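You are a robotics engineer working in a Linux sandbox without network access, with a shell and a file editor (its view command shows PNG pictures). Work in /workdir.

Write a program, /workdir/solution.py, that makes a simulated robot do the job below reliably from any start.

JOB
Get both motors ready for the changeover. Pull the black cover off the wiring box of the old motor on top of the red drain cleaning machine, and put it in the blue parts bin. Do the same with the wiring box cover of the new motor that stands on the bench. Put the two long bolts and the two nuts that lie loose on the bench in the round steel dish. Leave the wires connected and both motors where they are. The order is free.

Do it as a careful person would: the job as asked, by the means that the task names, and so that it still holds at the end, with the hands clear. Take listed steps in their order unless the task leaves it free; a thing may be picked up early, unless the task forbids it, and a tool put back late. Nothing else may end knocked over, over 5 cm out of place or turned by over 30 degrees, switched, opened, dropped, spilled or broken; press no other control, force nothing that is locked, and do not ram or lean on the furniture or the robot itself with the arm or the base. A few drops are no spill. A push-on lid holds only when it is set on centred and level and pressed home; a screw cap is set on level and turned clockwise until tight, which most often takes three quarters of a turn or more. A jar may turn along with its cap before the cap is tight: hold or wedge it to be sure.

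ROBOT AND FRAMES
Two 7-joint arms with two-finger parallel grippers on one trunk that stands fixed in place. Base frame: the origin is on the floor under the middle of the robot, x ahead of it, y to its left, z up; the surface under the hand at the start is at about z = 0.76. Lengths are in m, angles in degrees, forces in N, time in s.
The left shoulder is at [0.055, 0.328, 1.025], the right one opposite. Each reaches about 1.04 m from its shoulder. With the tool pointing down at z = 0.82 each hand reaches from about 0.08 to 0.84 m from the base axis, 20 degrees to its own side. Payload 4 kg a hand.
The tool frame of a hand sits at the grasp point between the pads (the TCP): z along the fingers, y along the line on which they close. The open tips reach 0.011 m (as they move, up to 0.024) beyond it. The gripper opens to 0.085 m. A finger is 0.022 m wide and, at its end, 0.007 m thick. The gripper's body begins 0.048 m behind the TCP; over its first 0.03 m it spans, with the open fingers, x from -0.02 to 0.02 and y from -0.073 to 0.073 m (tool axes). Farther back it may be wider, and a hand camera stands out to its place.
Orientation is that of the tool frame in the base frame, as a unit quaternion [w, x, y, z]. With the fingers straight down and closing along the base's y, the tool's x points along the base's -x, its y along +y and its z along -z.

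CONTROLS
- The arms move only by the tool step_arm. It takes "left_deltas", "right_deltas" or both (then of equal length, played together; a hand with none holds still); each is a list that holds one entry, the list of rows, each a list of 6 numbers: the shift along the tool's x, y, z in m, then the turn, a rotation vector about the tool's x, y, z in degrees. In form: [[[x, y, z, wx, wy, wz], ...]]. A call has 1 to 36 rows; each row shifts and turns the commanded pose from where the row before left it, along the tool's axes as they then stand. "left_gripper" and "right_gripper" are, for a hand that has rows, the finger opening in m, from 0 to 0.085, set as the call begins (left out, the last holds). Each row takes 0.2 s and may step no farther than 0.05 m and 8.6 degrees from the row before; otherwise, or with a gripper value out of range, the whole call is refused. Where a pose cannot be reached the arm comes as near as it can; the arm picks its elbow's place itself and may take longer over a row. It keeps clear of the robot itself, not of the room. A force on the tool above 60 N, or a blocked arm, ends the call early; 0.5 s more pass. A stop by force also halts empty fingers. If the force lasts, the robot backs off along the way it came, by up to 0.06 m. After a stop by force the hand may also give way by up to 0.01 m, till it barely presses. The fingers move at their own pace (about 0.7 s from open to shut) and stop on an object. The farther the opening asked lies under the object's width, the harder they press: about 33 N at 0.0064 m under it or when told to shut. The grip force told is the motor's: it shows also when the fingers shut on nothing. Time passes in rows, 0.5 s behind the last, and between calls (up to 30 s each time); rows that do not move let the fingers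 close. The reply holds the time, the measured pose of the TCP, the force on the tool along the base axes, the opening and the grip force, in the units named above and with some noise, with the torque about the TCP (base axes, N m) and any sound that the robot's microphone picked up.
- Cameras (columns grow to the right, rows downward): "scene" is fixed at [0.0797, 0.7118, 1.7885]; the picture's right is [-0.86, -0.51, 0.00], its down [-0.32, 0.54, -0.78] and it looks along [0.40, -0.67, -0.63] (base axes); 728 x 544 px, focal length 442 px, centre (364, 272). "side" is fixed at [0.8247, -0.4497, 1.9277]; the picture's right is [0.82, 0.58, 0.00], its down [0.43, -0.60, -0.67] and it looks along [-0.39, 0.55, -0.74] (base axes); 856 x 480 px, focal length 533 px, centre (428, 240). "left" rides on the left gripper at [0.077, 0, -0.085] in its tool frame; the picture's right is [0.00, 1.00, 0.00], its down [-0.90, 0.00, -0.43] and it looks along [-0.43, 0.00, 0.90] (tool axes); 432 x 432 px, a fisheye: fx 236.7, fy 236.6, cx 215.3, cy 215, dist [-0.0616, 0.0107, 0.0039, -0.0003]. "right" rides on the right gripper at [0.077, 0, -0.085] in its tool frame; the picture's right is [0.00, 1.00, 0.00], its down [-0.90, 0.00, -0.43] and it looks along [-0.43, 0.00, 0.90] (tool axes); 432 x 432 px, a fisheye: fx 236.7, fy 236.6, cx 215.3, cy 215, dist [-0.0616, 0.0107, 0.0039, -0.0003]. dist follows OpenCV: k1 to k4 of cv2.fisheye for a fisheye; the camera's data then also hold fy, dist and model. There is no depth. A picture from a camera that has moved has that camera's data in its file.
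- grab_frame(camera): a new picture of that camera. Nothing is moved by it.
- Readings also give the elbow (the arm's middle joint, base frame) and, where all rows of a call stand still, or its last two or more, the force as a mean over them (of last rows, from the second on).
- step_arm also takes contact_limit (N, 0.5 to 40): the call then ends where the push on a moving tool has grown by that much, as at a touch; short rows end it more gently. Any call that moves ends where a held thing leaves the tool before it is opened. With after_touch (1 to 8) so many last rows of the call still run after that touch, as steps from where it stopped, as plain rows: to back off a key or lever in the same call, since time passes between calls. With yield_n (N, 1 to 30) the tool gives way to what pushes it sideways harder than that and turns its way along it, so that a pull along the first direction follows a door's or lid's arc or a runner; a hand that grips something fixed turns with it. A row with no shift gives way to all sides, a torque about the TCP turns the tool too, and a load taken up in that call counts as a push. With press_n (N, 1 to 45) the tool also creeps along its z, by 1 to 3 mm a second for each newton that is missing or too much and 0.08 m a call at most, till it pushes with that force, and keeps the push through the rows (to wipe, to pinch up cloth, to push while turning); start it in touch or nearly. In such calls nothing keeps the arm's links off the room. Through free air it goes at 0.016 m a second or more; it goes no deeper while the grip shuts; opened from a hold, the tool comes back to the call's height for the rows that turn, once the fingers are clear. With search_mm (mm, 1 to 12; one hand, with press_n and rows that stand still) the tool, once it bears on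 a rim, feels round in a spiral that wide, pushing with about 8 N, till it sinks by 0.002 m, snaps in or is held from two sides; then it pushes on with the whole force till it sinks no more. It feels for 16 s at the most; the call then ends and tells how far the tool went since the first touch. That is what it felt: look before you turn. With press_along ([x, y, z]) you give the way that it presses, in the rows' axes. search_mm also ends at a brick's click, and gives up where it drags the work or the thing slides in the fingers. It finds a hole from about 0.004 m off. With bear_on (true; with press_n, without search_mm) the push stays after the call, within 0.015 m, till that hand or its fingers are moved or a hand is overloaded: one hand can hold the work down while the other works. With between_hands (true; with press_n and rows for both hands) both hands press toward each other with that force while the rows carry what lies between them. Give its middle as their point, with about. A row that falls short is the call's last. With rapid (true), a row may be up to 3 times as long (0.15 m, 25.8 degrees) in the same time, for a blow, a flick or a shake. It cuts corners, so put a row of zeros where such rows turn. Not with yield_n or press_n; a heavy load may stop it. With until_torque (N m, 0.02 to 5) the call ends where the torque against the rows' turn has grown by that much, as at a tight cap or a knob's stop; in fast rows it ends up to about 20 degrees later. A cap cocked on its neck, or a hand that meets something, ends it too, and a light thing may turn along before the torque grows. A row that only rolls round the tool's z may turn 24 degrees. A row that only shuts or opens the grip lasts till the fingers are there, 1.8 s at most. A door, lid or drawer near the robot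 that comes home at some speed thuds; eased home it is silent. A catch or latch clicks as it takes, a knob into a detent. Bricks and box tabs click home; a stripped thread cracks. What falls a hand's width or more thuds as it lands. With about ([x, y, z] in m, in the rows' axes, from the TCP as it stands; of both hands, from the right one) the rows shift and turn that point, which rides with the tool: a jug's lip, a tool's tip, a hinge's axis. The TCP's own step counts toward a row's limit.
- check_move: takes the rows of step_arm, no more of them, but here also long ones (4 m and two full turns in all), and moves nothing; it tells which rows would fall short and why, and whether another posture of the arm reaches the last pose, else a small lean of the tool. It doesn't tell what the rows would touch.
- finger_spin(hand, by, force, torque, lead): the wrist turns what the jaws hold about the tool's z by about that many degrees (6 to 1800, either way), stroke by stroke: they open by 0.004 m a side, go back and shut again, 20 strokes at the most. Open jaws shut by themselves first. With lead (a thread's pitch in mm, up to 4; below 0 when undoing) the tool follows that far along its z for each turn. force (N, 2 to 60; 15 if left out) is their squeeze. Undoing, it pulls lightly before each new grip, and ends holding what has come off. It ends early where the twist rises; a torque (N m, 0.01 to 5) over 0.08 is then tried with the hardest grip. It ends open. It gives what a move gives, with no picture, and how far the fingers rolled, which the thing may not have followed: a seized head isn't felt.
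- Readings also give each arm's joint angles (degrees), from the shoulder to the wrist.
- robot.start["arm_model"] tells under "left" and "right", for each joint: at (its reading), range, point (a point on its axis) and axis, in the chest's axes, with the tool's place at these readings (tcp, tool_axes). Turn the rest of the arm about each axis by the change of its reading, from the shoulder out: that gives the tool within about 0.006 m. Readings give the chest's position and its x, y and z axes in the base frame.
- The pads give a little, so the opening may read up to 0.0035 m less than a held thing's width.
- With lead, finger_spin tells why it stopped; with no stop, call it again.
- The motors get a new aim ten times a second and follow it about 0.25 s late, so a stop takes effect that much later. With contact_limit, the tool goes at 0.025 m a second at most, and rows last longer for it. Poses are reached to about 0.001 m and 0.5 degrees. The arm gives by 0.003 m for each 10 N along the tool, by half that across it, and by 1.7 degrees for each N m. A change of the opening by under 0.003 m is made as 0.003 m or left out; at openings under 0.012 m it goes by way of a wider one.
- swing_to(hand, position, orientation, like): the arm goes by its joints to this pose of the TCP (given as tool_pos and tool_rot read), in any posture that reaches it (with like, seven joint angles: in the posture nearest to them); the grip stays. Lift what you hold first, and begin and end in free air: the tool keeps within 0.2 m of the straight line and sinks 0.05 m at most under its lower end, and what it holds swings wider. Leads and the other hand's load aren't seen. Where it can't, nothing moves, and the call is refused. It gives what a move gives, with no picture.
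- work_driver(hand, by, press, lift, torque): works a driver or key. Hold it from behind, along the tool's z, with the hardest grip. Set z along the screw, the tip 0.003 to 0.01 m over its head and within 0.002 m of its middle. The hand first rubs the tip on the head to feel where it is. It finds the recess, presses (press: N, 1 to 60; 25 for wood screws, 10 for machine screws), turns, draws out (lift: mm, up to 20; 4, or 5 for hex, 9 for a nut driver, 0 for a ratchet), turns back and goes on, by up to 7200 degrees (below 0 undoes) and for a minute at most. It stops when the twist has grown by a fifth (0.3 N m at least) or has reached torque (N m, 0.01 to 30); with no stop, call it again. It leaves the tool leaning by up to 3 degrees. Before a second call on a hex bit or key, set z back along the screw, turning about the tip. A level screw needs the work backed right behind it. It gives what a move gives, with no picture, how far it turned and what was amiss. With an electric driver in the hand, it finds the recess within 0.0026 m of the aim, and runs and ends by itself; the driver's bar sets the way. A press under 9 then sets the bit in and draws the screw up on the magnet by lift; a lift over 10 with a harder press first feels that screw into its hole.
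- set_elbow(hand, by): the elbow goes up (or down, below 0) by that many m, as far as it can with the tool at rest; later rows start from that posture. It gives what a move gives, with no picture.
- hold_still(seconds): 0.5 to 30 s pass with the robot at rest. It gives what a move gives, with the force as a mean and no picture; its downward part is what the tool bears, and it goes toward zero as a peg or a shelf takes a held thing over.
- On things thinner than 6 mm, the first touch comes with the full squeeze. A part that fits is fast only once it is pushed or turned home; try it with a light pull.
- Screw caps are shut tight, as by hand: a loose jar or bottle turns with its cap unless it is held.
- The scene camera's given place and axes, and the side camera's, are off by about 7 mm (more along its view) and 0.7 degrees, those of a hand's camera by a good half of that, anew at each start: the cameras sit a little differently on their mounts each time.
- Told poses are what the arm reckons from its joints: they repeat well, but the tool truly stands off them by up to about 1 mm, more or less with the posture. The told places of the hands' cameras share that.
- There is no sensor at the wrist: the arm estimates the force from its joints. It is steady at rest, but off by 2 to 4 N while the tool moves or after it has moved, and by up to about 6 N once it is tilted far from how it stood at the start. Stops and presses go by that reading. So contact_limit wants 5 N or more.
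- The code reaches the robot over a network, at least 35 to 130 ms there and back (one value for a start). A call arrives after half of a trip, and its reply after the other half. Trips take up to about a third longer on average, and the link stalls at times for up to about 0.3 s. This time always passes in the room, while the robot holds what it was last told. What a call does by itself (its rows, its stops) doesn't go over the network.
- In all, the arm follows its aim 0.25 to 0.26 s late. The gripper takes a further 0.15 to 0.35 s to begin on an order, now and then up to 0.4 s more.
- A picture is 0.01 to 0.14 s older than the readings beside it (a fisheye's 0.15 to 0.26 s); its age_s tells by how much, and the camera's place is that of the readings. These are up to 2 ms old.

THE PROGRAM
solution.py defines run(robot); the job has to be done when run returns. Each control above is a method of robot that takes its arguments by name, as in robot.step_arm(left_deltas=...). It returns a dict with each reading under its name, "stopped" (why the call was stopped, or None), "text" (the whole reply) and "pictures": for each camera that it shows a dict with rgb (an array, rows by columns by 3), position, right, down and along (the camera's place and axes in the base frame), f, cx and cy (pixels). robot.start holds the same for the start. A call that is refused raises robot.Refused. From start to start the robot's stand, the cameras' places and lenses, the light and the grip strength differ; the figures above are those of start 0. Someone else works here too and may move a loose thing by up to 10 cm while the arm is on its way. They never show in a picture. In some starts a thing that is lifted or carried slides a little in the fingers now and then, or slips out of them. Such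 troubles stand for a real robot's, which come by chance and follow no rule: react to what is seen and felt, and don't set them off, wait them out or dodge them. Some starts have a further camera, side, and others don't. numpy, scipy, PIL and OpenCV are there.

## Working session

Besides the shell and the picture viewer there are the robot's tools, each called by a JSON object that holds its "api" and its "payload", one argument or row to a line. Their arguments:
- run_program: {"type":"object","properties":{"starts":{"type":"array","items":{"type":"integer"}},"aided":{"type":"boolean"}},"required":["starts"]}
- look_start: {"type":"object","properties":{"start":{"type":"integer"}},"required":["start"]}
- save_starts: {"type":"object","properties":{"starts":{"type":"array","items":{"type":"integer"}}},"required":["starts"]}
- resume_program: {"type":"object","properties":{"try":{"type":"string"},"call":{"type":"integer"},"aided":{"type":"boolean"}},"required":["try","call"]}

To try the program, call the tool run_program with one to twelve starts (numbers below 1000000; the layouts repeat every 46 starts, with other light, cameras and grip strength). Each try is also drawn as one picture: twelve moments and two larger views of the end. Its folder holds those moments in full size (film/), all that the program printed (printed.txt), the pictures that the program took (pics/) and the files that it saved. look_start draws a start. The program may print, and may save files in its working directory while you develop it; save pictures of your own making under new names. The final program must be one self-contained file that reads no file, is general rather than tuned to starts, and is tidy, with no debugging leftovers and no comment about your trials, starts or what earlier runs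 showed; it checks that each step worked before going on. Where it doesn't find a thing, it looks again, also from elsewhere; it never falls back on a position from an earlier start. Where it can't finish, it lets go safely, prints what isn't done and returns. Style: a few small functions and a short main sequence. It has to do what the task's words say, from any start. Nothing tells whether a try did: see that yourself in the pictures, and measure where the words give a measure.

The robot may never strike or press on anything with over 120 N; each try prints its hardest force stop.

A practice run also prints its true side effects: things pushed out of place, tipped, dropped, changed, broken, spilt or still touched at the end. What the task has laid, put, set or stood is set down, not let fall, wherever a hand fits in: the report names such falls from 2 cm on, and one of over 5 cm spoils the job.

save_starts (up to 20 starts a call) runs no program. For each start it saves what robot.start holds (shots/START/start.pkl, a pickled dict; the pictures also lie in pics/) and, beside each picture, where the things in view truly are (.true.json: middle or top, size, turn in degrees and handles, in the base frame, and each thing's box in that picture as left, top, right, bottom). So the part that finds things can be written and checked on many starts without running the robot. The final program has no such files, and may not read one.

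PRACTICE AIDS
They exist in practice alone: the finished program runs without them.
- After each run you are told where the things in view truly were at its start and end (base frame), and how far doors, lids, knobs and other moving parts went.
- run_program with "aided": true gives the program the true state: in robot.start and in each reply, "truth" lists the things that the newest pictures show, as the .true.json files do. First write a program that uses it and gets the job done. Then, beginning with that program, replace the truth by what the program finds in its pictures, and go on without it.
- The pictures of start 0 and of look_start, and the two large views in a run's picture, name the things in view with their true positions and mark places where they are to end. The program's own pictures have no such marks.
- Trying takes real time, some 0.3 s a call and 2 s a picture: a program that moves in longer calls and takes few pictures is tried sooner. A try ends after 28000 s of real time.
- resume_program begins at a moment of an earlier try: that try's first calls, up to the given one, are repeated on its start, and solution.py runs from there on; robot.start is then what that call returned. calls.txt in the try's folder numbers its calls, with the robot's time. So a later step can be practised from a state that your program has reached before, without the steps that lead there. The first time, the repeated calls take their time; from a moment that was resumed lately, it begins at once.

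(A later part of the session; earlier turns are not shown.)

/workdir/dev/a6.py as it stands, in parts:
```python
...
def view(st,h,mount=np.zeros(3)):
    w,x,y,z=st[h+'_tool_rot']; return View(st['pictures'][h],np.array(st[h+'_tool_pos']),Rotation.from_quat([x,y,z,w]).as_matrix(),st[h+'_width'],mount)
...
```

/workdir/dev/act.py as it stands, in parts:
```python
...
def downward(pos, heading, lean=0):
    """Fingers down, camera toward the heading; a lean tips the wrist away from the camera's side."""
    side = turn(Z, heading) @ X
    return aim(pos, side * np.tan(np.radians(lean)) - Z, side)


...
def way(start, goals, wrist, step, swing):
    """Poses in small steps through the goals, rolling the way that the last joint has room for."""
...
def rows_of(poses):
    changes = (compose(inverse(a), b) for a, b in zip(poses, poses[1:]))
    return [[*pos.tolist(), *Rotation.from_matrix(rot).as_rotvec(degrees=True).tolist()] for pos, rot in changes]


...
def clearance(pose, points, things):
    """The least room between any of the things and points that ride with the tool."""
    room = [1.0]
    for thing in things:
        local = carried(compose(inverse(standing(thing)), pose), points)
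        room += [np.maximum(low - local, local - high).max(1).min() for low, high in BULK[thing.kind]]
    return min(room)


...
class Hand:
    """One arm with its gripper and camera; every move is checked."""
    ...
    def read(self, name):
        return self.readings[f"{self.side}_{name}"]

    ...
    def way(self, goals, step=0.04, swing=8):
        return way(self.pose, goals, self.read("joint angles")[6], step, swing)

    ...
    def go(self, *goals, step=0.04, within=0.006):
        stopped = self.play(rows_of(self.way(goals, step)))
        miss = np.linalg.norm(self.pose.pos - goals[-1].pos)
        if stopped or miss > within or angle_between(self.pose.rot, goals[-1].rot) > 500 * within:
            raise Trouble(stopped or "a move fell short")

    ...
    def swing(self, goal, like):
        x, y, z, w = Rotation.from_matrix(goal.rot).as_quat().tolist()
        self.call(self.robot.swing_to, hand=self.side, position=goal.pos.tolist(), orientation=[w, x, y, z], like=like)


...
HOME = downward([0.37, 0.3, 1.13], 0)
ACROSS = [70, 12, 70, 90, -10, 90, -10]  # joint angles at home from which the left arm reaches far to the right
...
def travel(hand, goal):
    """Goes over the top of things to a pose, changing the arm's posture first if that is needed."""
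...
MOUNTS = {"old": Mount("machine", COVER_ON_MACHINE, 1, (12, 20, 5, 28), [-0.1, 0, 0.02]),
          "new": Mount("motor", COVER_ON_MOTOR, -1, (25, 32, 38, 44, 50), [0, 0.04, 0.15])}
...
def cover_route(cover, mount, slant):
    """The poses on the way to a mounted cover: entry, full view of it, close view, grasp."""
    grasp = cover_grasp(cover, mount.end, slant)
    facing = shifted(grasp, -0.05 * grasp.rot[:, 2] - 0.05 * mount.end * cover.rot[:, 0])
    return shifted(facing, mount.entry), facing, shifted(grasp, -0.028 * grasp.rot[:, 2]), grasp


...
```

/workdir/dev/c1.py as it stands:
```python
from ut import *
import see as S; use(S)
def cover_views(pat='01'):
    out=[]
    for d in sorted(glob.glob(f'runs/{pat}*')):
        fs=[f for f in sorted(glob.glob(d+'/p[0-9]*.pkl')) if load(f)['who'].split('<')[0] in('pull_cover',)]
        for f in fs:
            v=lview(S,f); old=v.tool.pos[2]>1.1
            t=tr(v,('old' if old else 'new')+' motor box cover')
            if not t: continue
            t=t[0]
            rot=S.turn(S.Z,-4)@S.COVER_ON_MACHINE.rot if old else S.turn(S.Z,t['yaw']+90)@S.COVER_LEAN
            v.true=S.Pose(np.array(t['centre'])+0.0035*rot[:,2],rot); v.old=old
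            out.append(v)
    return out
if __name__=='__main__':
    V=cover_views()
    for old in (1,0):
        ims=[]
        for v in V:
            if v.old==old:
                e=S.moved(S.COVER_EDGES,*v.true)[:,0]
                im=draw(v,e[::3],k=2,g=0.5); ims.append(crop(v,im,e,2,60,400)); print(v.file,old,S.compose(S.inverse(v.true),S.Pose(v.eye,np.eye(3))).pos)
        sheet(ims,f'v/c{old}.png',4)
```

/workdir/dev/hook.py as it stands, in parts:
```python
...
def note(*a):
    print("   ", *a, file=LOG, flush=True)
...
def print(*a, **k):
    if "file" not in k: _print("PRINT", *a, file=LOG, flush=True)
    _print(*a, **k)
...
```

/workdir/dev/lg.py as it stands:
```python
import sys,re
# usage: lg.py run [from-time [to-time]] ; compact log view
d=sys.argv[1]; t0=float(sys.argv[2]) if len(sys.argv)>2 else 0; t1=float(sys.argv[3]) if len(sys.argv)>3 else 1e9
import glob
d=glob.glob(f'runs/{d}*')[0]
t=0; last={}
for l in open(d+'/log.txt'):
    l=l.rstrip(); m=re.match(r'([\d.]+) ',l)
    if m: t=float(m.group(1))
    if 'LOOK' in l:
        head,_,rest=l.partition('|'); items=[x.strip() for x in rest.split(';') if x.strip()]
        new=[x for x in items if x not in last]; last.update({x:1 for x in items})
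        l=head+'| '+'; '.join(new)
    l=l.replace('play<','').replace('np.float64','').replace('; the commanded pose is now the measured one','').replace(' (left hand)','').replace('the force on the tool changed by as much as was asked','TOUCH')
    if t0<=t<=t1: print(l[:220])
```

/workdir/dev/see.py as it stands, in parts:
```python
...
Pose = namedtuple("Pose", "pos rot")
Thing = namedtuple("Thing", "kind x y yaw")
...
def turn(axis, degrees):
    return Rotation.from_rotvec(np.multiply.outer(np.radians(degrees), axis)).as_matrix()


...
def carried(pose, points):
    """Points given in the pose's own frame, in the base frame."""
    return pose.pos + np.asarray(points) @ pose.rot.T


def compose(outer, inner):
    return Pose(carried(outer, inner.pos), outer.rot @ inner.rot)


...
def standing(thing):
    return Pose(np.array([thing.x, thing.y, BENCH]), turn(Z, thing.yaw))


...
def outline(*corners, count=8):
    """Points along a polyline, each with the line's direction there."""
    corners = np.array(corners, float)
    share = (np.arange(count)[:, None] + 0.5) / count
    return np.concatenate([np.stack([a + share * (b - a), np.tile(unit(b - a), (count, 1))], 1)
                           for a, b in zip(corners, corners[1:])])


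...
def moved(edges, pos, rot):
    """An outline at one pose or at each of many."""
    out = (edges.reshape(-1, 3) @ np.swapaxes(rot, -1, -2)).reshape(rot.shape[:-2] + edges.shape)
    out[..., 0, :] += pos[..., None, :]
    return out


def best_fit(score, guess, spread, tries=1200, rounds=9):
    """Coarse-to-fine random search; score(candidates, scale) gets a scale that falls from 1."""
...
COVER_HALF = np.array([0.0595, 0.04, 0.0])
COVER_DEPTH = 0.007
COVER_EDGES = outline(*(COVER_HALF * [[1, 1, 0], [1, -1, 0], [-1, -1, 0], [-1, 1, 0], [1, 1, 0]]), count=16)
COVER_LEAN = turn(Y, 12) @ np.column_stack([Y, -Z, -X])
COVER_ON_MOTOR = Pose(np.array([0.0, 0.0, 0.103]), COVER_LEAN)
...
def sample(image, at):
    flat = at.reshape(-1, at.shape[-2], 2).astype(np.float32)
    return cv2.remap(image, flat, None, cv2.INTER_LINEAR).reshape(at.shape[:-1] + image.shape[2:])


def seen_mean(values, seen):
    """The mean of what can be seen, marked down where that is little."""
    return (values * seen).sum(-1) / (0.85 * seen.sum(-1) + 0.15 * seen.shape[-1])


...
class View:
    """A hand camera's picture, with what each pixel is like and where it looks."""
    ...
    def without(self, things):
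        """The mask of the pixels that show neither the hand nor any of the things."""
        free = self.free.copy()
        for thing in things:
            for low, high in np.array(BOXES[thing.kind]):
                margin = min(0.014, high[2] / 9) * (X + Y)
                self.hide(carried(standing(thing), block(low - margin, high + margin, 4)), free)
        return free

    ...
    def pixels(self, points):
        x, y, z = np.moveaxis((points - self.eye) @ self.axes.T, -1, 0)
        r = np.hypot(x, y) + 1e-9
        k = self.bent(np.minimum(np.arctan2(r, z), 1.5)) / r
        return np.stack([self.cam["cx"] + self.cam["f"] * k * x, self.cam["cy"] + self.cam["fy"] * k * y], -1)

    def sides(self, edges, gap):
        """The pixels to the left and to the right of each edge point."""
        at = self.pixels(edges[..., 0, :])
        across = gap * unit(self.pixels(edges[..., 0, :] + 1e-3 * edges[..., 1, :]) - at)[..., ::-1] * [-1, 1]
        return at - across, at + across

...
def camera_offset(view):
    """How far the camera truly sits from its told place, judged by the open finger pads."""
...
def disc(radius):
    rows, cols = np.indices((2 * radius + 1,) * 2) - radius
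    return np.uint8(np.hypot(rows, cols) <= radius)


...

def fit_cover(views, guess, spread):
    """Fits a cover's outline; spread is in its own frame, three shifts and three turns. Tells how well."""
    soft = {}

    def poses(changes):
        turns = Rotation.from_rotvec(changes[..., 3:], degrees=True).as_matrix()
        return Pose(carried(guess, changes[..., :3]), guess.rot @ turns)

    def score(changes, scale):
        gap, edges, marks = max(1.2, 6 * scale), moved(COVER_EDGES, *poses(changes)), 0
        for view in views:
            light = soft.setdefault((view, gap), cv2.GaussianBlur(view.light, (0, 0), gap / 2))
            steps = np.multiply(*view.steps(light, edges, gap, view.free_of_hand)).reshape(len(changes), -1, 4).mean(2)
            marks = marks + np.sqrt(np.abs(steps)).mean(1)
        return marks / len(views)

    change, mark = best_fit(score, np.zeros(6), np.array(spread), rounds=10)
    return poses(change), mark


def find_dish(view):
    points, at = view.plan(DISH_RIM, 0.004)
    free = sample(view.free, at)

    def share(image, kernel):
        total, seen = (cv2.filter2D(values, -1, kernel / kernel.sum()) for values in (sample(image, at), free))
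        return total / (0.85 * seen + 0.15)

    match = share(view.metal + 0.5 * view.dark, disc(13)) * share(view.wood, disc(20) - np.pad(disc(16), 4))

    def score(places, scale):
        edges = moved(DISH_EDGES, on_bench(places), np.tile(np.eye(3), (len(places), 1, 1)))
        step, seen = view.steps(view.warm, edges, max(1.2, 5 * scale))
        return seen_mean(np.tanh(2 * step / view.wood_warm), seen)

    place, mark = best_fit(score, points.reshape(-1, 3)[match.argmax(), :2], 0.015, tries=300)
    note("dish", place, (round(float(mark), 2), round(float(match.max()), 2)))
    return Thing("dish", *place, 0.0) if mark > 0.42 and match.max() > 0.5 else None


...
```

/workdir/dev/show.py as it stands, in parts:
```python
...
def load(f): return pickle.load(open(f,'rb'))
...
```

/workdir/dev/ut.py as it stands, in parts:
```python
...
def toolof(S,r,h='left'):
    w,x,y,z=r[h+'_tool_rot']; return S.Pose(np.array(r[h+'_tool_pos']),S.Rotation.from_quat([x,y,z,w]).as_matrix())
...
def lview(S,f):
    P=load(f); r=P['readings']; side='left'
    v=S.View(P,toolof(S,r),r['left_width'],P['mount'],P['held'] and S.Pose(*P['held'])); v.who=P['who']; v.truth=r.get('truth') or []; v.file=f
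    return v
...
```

View /workdir/v/a.png

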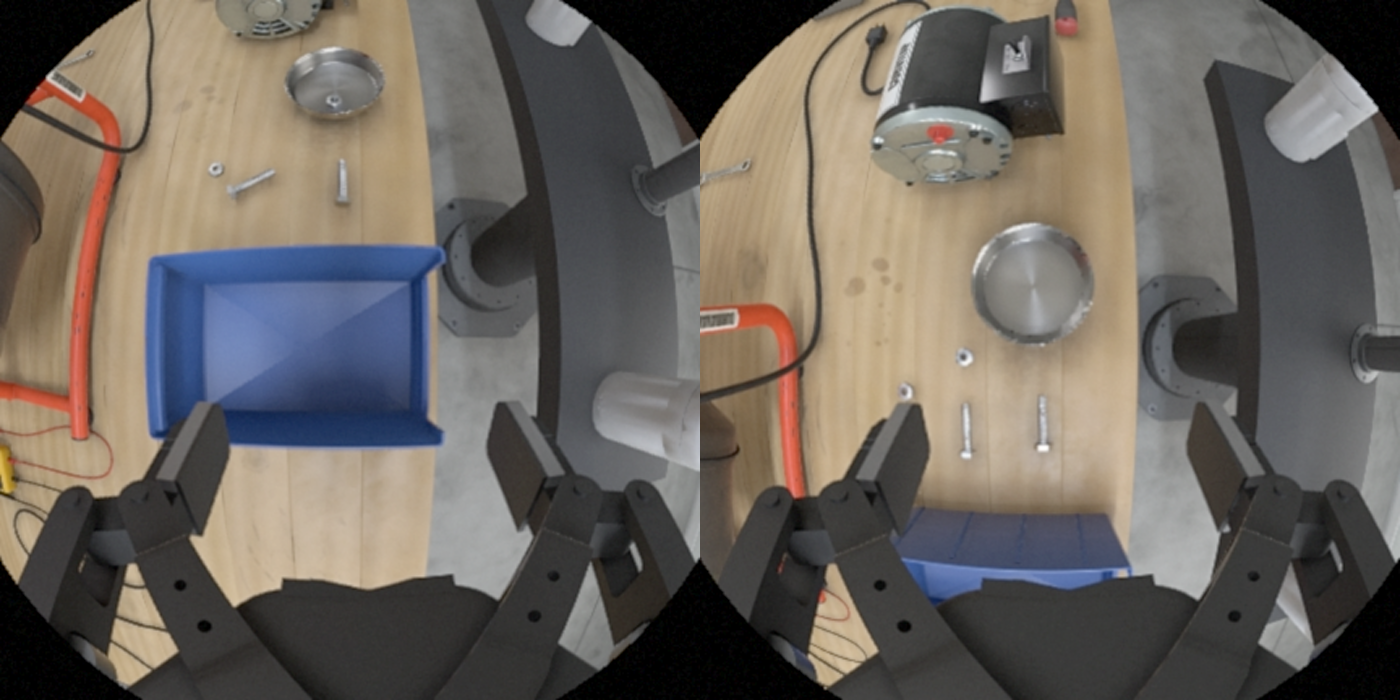

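```bash
cd /workdir && python3 dev/lg.py 011_start1 | grep -n -B8 -A3 "out of reach" | cut -c1-200; grep -n "check_move" runs/011_start1/calls.txt | tail -8 | cut -c1-200; head -3 runs/011_start1/calls.txt | cut -c1-200
```

```text
204-288.6 grip<put_cover<tried<deliver [0.4192 0.3321 0.7931] w 0.0851 0.1 F [0.1, -1.3, 0.8] q [  29   37   16  120 -156  -34   53]
205-290.6 go<rise<put_cover<tried<deliver [0.4192 0.3324 1.0197] w 0.0851 0.1 F [-1.2, 0.6, 0.6] q [  28   13   12  102 -160  -73   66]
206-    LOOK p036 put_cover<tried<deliver | old cover [0.419, 0.299, 0.767] -90.0/0
207-293.3 grip<let_go<tried<deliver [0.4193 0.3321 1.0195] w 0.0851 0.1 F [-1.3, 0.6, 0.6] q [  28   13   12  102 -160  -73   66]
208-294.7 grip<pull_cover<tried [0.4193 0.3321 1.0195] w 0.0851 0.0 F [-1.2, 0.6, 0.6] q [  28   13   12  102 -160  -73   66]
209-300.2 go<travel<search<pull_cover<tried [ 0.3382 -0.2001  1.0516] w 0.0851 0.1 F [-0.8, 1.0, 1.4] q [  35   29  -33   77 -176  -56 -153]
210-    LOOK p037 spot<search<pull_cover<tried | 
211-    motor [ 0.3707 -0.2257 -2.2537] 0.69286036
212:PRINT new: the cover is out of reach
213-    LOOK p038  | 
214-304.4 grip<let_go<tried<deliver [ 0.3385 -0.1997  1.0517] w 0.0851 0.1 F [-0.8, 1.0, 1.4] q [  35   29  -33   77 -176  -55 -153]
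215-307.8 go<travel<survey [0.419  0.2804 1.0496] w 0.0851 0.0 F [-0.4, -0.4, 0.0] q [ -66   45  -99   99 -156  -75 -124]
131:131 207.0 s check_move
135:135 211.6 s check_move
161:161 256.4 s check_move
189:189 301.6 s check_move
190:190 301.6 s check_move
191:191 301.7 s check_move
192:192 301.8 s check_move
193:193 301.9 s check_move
1 1.1 s hold_still
2 1.1 s grab_frame
3 3.1 s step_arm
```

```bash
cd /workdir && python3 - <<'E'
s=open('dev/act.py').read()
s=s.replace("BULK[thing.kind]","BOXES[thing.kind]")
open('dev/act.py','w').write(s)
E
cat > dev/x1.py <<'E'

def run(robot):
    hand = Hand(robot, "left")
    cover = compose(standing(Thing("motor", 0.368, -0.225, 0)), COVER_ON_MOTOR)
    def probe():
        print(np.round(hand.read("joint angles")))
        for slant in (15, 25, 38, 50):
            rows = rows_of(hand.way(cover_route(cover, MOUNTS["new"], slant), 0.2, 45))
            print(slant, len(rows), robot.check_move(left_deltas=[rows])["text"][:400].replace("\n", " "))
    probe()
    hand.go(HOME); hand.swing(HOME, ACROSS)
    travel(hand, downward([0.42, -0.2, 1.05], -90, 25))
    probe()
E
cat dev/see.py dev/act.py dev/hook.py dev/x1.py > solution.py
```

```text
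(no output)
```

{"api": "resume_program", "payload": {
  "try": "011_start1",
  "call": 188,
  "aided": true
}}

```text
start 1: the program ran to its end; ended at 328 s after 13 calls; force stops 0; side effects: none; picture: runs/012_start1/film.png
truly, at the start (base frame, m): bolt bin top [0.42, 0.3, 0.764], turned -90.0 degrees; bolt middle [0.38, 0.12, 0.769], turned -90.0 degrees; steel parts dish middle [0.39, -0.02, 0.777], turned -90.0 degrees; bolt middle [0.46, 0.13, 0.769], turned -90.0 degrees; nut middle [0.53, 0.09, 0.764], turned -90.0 degrees; nut middle [0.52, 0.0, 0.764], turned -90.0 degrees; new motor direction switch middle [0.404, -0.22, 0.909], turned to -0.0 degrees (shut -24.0, open 24.0); new motor box cover middle [0.368, -0.225, 0.862], turned -90.0 degrees; new motor pulley middle [0.48, -0.359, 0.835], turned to 0.0 degrees (shut 0.0, open 360.0); new motor reset button middle [0.466, -0.136, 0.885], slid to -0.0 (shut 0.0, open 0.003); new motor middle [0.462, -0.229, 0.838], turned -90.0 degrees; bolt bin middle [0.42, 0.3, 0.822], turned -90.0 degrees; nut driver middle [0.35, -0.51, 0.775], turned -90.0 degrees; old motor box cover middle [0.736, 0.207, 1.261], turned -96.0 degrees; machine cord middle [0.667, -0.199, 0.846]
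truly, at the end (base frame, m): bolt bin top [0.42, 0.3, 0.764], turned -90.0 degrees; bolt middle [0.37, -0.016, 0.78], turned 89.0 degrees; steel parts dish middle [0.39, -0.02, 0.777], turned -90.0 degrees; bolt middle [0.413, -0.014, 0.78], turned 89.0 degrees; nut middle [0.391, -0.047, 0.775], turned 47.0 degrees; nut middle [0.391, 0.009, 0.775], turned -31.0 degrees; new motor direction switch middle [0.404, -0.22, 0.909], turned to -0.0 degrees (shut -24.0, open 24.0); new motor box cover middle [0.368, -0.225, 0.862], turned -90.0 degrees; new motor middle [0.462, -0.229, 0.838], turned -90.0 degrees; new motor pulley middle [0.48, -0.359, 0.835], turned to 0.0 degrees (shut 0.0, open 360.0); machine cord middle [0.667, -0.199, 0.846]; nut driver middle [0.35, -0.51, 0.775], turned -90.0 degrees; machine plug middle [0.645, -0.439, 0.772], turned 180.0 degrees
truly, parts that move: new motor direction switch turns from -24 (shut) to 24 (open) degrees: -0 at the start, -0 to -0 on the way, -0 at the end; new motor pulley turns from 0 (shut) to 360 (open) degrees: 0 at the start, 0 to 0 on the way, 0 at the end; new motor reset button slides from 0 (shut) to 3 (open) mm: -0 at the start, -0 to -0 on the way, -0 at the end; old motor direction switch turns from -24 (shut) to 24 (open) degrees: 0 at the start, 0 to 0 on the way, 0 at the end; guard clip bar turns from 0 (shut) to 0 (open) degrees: -0 at the start, -0 to -0 on the way, -0 at the end; cable drum turns from 0 (shut) to 360 (open) degrees: -0 at the start, -0 to -0 on the way, 0 at the end; folding handle turns from 0 (shut) to 180 (open) degrees: -0 at the start, -0 to -0 on the way, -0 at the end; old motor reset button slides from 0 (shut) to 3 (open) mm: -0 at the start, -0 to -0 on the way, -0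 at the end
[  35.   29.  -33.   77. -176.  -55. -153.]
15 5 left hand would fall short: row 2, 3, 4, 5 (row 2: the arm would meet the robot's body; short by 0.022 m and 32.0 degrees; another posture of the arm reaches the last pose)
25 5 left hand would fall short: row 2, 3, 4, 5 (row 2: the arm would meet the robot's body; short by 0.019 m and 26.0 degrees; another posture of the arm reaches the last pose)
38 5 left hand would fall short: row 2, 3, 4, 5 (row 2: the arm would meet the robot's body; short by 0.014 m and 18.0 degrees; another posture of the arm reaches the last pose)
50 5 left hand would fall short: row 2, 3, 4, 5 (row 2: the arm would meet the robot's body; short by 0.008 m and 10.0 degrees; another posture of the arm reaches the last pose)
[ 67.  35.  36.  67. -42.  71.  61.]
15 5 every row is in reach
25 5 every row is in reach
38 5 every row is in reach
50 5 every row is in reach
```

```bash
cd /workdir && python3 - <<'E'
s=open('dev/see.py').read()
a=s.index('def fit_cover'); b=s.index('def find_dish')
s=s[:a]+'''def fit_cover(view, guess, spread):
    """Fits a crisp outline round a plain face; spread is in the cover's frame, three shifts and three turns."""
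    layers = {}
    for blur in (1, 2, 3):
        soft = cv2.GaussianBlur(np.float32(view.cam["rgb"]), (0, 0), blur)
        slope = np.sqrt(np.sum(np.square(np.gradient(soft, axis=(0, 1))), (0, 3)))
        steepest = cv2.dilate(slope, disc(int(1.5 * blur + 1))) + 3 / blur
        layers[blur] = soft, steepest, slope / steepest

    def poses(changes):
        turns = Rotation.from_rotvec(changes[..., 3:], degrees=True).as_matrix()
        return Pose(carried(guess, changes[..., :3]), guess.rot @ turns)

    def score(changes, scale):
        soft, steepest, crisp = layers[max(1, round(3 * scale ** 0.7))]
        left, right = view.sides(moved(COVER_EDGES, *poses(changes)), 0.5)
        step = np.linalg.norm(sample(soft, right) - sample(soft, left), axis=-1) / sample(steepest, left)
        face = view.pixels(moved(COVER_FACE, *poses(changes))[..., 0, :])
        return (seen_mean(step ** 2, sample(view.free_of_hand, left))
                - seen_mean(sample(crisp, face) ** 2, sample(view.free_of_hand, face)))

    change, mark = best_fit(score, np.zeros(6), np.array(spread), tries=1500, rounds=10)
    note("cover", change, mark)
    return poses(change), mark


'''+s[b:]
s=s.replace('''COVER_EDGES = outline(*(COVER_HALF * [[1, 1, 0], [1, -1, 0], [-1, -1, 0], [-1, 1, 0], [1, 1, 0]]), count=16)
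''','''CORNERS = np.array([[1, 1, 0], [1, -1, 0], [-1, -1, 0], [-1, 1, 0], [1, 1, 0]])
COVER_EDGES = outline(*(COVER_HALF - [0.001, 0.0015, 0]) * CORNERS, count=24)
COVER_FACE = np.concatenate([outline(*(COVER_HALF - inset) * CORNERS) for inset in (0.005, 0.008, 0.011, 0.015)])
''')
open('dev/see.py','w').write(s)
E
cat > dev/c6.py <<'E'
from c1 import *
from multiprocessing import Pool
cv2.setNumThreads(1)
V=cover_views()
def one(a):
    i,seed=a; rng=np.random.default_rng(seed+10*i); v=V[i]; true=v.true
    g=S.Pose(true.pos+rng.uniform(-1,1,3)*0.016,S.turn(S.Z,rng.uniform(-4,4))@true.rot)
    t=time.time(); p,m=S.fit_cover(v,g,[0.022,0.022,0.022,2,5,2]); dt=time.time()-t
    p2,m2=S.fit_cover(v,S.Pose(p.pos,true.rot),[0.005,0.005,0.005,1,1,1])
    e=lambda p:[*(1000*(p.pos-true.pos)@true.rot),*S.Rotation.from_matrix(true.rot.T@p.rot).as_rotvec(degrees=True)]
    return [v.old,*e(p),m,*e(p2),m2,dt]
def offs(d):
    out=[]
    for f in sorted(glob.glob(d+'/p[0-9]*.pkl'))[1:]:
        P=load(f); r=P['readings']
        if r['left_width']>0.084 and (len(out)<6 or P['who'].startswith('pull')):
            m,k=S.camera_offset(S.View(P,toolof(S,r),0.085,np.zeros(3))); out.append([*m*1000,k])
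    return np.array(out)
if __name__=='__main__':
    R=np.array(Pool(2).map(one,[(i,s) for i in range(0,len(V),2) for s in range(6)]))
    np.set_printoptions(precision=1)
    for o in (1,0): r=R[R[:,0]==o][:,1:]*([1]*6+[10]+[1]*6+[10,1]); print(o,'mean',r.mean(0),'\n  std ',r.std(0),'\n  min ',r.min(0),'\n  max ',r.max(0))
    ds=sorted(glob.glob('runs/01[01]*'))
    for d,o in zip(ds,Pool(2).map(offs,ds)): print(d,'\n',o[:,0],'\n',o[:,1],'\n',o[:,2],'\n',o[:,3]*10)
E
python3 dev/c6.py
```

```text
1 mean [ 0.7  0.3  0.1  0.3  1.  -0.5  4.5  0.6  0.5  1.1  0.3 -0.  -0.4  4.6  0.4] 
  std  [1.7 1.2 1.4 1.4 2.2 0.6 0.4 1.7 1.3 2.1 0.5 0.9 0.3 0.4 0. ] 
  min  [-2.1 -1.7 -2.5 -3.3 -3.1 -1.7  3.6 -1.8 -1.6 -1.4 -0.8 -1.7 -0.9  3.9  0.3] 
  max  [5.6 2.7 4.7 2.7 6.3 0.4 5.2 4.4 2.7 5.2 1.3 1.3 0.  5.2 0.5]
0 mean [-0.2  0.2 -0.5  0.5 -0.7  0.1  5.2 -0.1 -0.  -1.1  0.8 -0.1 -0.1  5.4  0.4] 
  std  [1.5 0.6 1.6 1.  2.2 0.5 0.7 1.4 0.6 1.2 0.4 0.6 0.4 0.7 0. ] 
  min  [-3.1 -0.8 -3.1 -1.8 -8.2 -0.9  4.  -2.8 -0.9 -2.8 -0.1 -1.3 -0.8  4.2  0.4] 
  max  [2.8 2.  3.3 2.1 3.  1.5 6.3 1.4 0.7 0.5 1.6 0.8 0.5 6.2 0.5]
runs/010_start0 
 [ 0.1 -0.4  0.8  0.9  1.1  1.1 -0.8 13.1  0.6  7.4] 
 [ 1.2  2.2  2.   1.7  1.8  1.9  2.6 -3.8  2.1  5.3] 
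 [ -1.6  -1.7  -1.3  -1.3  -1.   -1.5  -0.9 -15.   -0.5  -6.5] 
 [6.  4.8 6.6 6.3 6.4 6.5 3.5 3.4 4.7 3.6]
runs/011_start1 
 [4.  3.6 3.4 3.7 3.4 3.5 3.  2.9] 
 [0.7 0.4 1.6 1.7 1.5 1.3 0.9 1. ] 
 [2.9 2.5 3.  2.9 3.2 3.  2.6 2.6] 
 [6.  4.6 5.  6.6 5.4 6.6 3.7 3.5]
runs/011_start2 
 [-5.4 -4.4 -5.6 -5.8 -5.6 -5.4 -4.7  7.  -5.9 -5.6] 
 [-2.5 -3.  -3.8 -3.8 -4.  -3.7 -3.2 -9.9 -3.6 -3.9] 
 [ 1.8  2.3  1.3  1.6  2.1  1.2  2.5 -9.   2.2  3.1] 
 [6.2 5.4 5.9 6.3 5.3 6.4 3.7 3.4 5.2 4.4]
runs/011_start3 
 [-5.3 -3.6 -5.9 -6.1 -6.  -5.9 -4.3  6.2 -6.  -6.3] 
 [ -3.4  -4.8  -4.6  -4.7  -4.3  -4.7  -4.9 -11.2  -4.7  -4.7] 
 [ 3.5  3.4  3.1  3.1  3.1  3.   3.7 -9.8  2.8  3.4] 
 [6.6 4.7 7.1 6.7 5.3 6.8 3.8 3.5 5.8 4.6]
runs/011_start4 
 [-4.8 -3.9 -3.7 -3.8 -3.9 -3.6 -3.7  7.6 -4.3 -4.5] 
 [-0.   0.6 -0.3 -0.5 -0.4 -0.4  0.5 -5.5 -0.1  0.1] 
 [ 5.8  6.5  6.   5.8  5.9  5.8  6.6 -7.2  6.4  6.8] 
 [6.3 4.4 6.2 6.5 4.7 6.4 4.2 3.3 5.7 4. ]
runs/011_start6 
 [ 1.5  0.   1.6  1.9  2.   1.6  0.5 11.6] 
 [-0.4  0.1  0.8  0.8  0.8  0.8  0.8 -5.1] 
 [ -0.3  -1.1   0.2  -0.   -0.1  -0.2  -0.5 -12.8] 
 [6.7 4.6 5.1 6.6 5.  6.6 3.7 3.2]
runs/011_start7 
 [1.2 1.8 0.3 0.4 0.5 0.4 1.9 1.9 0.6 0.8] 
 [3.5 2.5 3.1 2.9 3.5 3.3 2.8 2.8 2.9 2.9] 
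 [-6.4 -6.5 -6.4 -6.9 -7.1 -6.7 -6.8 -6.8 -7.2 -6.7] 
 [5.4 4.7 5.1 5.4 4.9 5.4 3.4 3.3 4.6 3.3]
```

```bash
cd /workdir && cat > dev/c7.py <<'E'
from c1 import *
from multiprocessing import Pool
cv2.setNumThreads(1)
def run(d):
    fs=sorted(glob.glob(d+'/p[0-9]*.pkl')); O=[]
    for f in fs[1:6]:
        P=load(f); O.append(S.camera_offset(S.View(P,toolof(S,P['readings']),0.085,np.zeros(3)))[0])
    m=np.median(O,0); out=[]
    for v in cover_views(d[5:])[::2]:
        w=S.View(v.cam,v.tool,0.085,m); true=v.true
        e=lambda p:[*(1000*(p.pos-true.pos)@true.rot)]
        out.append(('mounted',d,v.old,np.round(e(S.fit_cover(v,true,[0.01,0.01,0.01,1,1,1])[0])+e(S.fit_cover(w,true,[0.01,0.01,0.01,1,1,1])[0]),1)))
    for f in fs:
        P=load(f)
        if P['held'] is not None and P['who'].startswith('spot<put_cover'):
            v=lview(S,f); true=S.compose(v.tool,S.Pose(*P['held'])); v=S.View(v.cam,v.tool,v.cam['readings']['left_width'],m)
            for k in range(2):
                rng=np.random.default_rng(k); g=S.Pose(true.pos+true.rot@(rng.uniform(-1,1,3)*[0.015,0,0.006]),true.rot@S.turn(S.Y,rng.uniform(-15,15)))
                p,mk=S.fit_cover(v,g,[0.02,0.002,0.01,1,20,1])
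                out.append(('held',f,np.round([*(1000*(p.pos-true.pos)@true.rot),*S.Rotation.from_matrix(true.rot.T@p.rot).as_rotvec(degrees=True),10*mk],1)))
    return out
if __name__=='__main__':
    R=sum(Pool(2).map(run,sorted(glob.glob('runs/01[01]*'))),[])
    for k in ('mounted','held'):
        for r in R:
            if r[0]==k: print(*r)
E
python3 dev/c7.py
```

```text
mounted runs/010_start0 True [1.3 1.5 0.3 2.  0.9 0.3]
mounted runs/010_start0 False [ 1.3 -0.8  0.   0.3 -0.1  0. ]
mounted runs/011_start1 True [-1.7  0.6 -0.4 -2.2 -0.  -0.2]
mounted runs/011_start2 True [-0.6 -0.4 -0.5 -0.8  0.7 -0.5]
mounted runs/011_start2 False [-0.  -0.5 -2.1  0.1 -1.8 -2.2]
mounted runs/011_start3 True [-0.5 -1.4 -0.  -1.  -0.3 -0.1]
mounted runs/011_start3 False [-2.7  0.4 -2.8 -2.  -0.7 -2.7]
mounted runs/011_start4 True [-0.8  0.2  0.5 -0.2  0.7  1.1]
mounted runs/011_start4 False [ 1.   0.3  0.4  0.1 -0.1  0.6]
mounted runs/011_start6 True [-0.3  1.5 -1.   0.2  0.  -2. ]
mounted runs/011_start7 True [1.  0.  0.5 0.1 0.4 0.7]
mounted runs/011_start7 False [ 0.2  0.6 -0.8  0.6  0.3 -0.6]
held runs/010_start0/p034.pkl [ 1.3  0.4 -2.9  0.2  1.6  0.   5.4]
held runs/010_start0/p034.pkl [ 1.4  0.6 -1.5  0.8  3.  -0.5  5.2]
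held runs/010_start0/p041.pkl [-0.5  0.5 -4.9  0.3  1.4  0.1  3.6]
held runs/010_start0/p041.pkl [-0.6  0.6 -1.1 -0.4 -2.1  0.3  3.7]
held runs/011_start1/p034.pkl [-0.3 -0.9 -1.9 -0.3  2.3 -0.9  5.2]
held runs/011_start1/p034.pkl [ 1.4 -1.  10.3 -0.1 15.4 -1.   5.2]
held runs/011_start2/p053.pkl [ 0.   0.9 -1.3  0.2  2.6 -0.3  5.4]
held runs/011_start2/p053.pkl [ 0.2  1.2 -0.1  1.   3.8 -0.8  5.8]
held runs/011_start2/p059.pkl [-0.5 -0.8 -1.4  0.6 -3.6  0.3  4.4]
held runs/011_start2/p059.pkl [-0.4 -0.5 -5.  -0.3  0.8  0.7  4.2]
held runs/011_start3/p032.pkl [-0.8 -0.1 -3.6  0.2  0.3 -0.7  5.6]
held runs/011_start3/p032.pkl [-0.8 -0.2 -0.3 -0.7  3.7 -0.2  5.5]
held runs/011_start3/p038.pkl [-0.6  0.1 -5.4 -0.8  2.4  0.4  4.7]
held runs/011_start3/p038.pkl [-0.5  0.3 -3.8 -0.7  0.9  0.5  4.6]
held runs/011_start4/p026.pkl [ 0.6  0.8 -1.5  0.3  2.5 -0.9  5.1]
held runs/011_start4/p026.pkl [-0.   0.2 -1.   0.5  6.  -1.1  4.9]
held runs/011_start4/p032.pkl [-0.7 -0.4 -3.2 -0.5  1.3 -0.3  4.3]
held runs/011_start4/p032.pkl [-0.6 -0.4 -2.2 -0.2 -0.2 -0.4  4.2]
held runs/011_start6/p034.pkl [ 3.8  0.3 -6.8  0.5 -5.7 -1.2  4.4]
held runs/011_start6/p034.pkl [ 2.5 -0.9 -1.   0.4  3.6 -1.   4.8]
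held runs/011_start7/p038.pkl [-3.   1.  -1.  -1.   2.6 -1.6  3.6]
held runs/011_start7/p038.pkl [-1.1 -1.2  0.5  0.  -2.1 -1.8  3.3]
held runs/011_start7/p044.pkl [  9.2   0.8   8.5   0.8 -17.2  -1.3   nan]
held runs/011_start7/p044.pkl [-0.5  0.2 -8.3 -0.1  6.6  0.   3.3]/workdir/dev/see.py:359: RuntimeWarning: divide by zero encountered in divide
  step = np.linalg.norm(sample(soft, right) - sample(soft, left), axis=-1) / sample(steepest, left)
/workdir/dev/see.py:359: RuntimeWarning: invalid value encountered in divide
  step = np.linalg.norm(sample(soft, right) - sample(soft, left), axis=-1) / sample(steepest, left)
/workdir/dev/see.py:174: RuntimeWarning: invalid value encountered in multiply
  return (values * seen).sum(-1) / (0.85 * seen.sum(-1) + 0.15 * seen.shape[-1])
/workdir/dev/see.py:359: RuntimeWarning: divide by zero encountered in divide
  step = np.linalg.norm(sample(soft, right) - sample(soft, left), axis=-1) / sample(steepest, left)
/workdir/dev/see.py:359: RuntimeWarning: invalid value encountered in divide
  step = np.linalg.norm(sample(soft, right) - sample(soft, left), axis=-1) / sample(steepest, left)
/workdir/dev/see.py:174: RuntimeWarning: invalid value encountered in multiply
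  return (values * seen).sum(-1) / (0.85 * seen.sum(-1) + 0.15 * seen.shape[-1])
```

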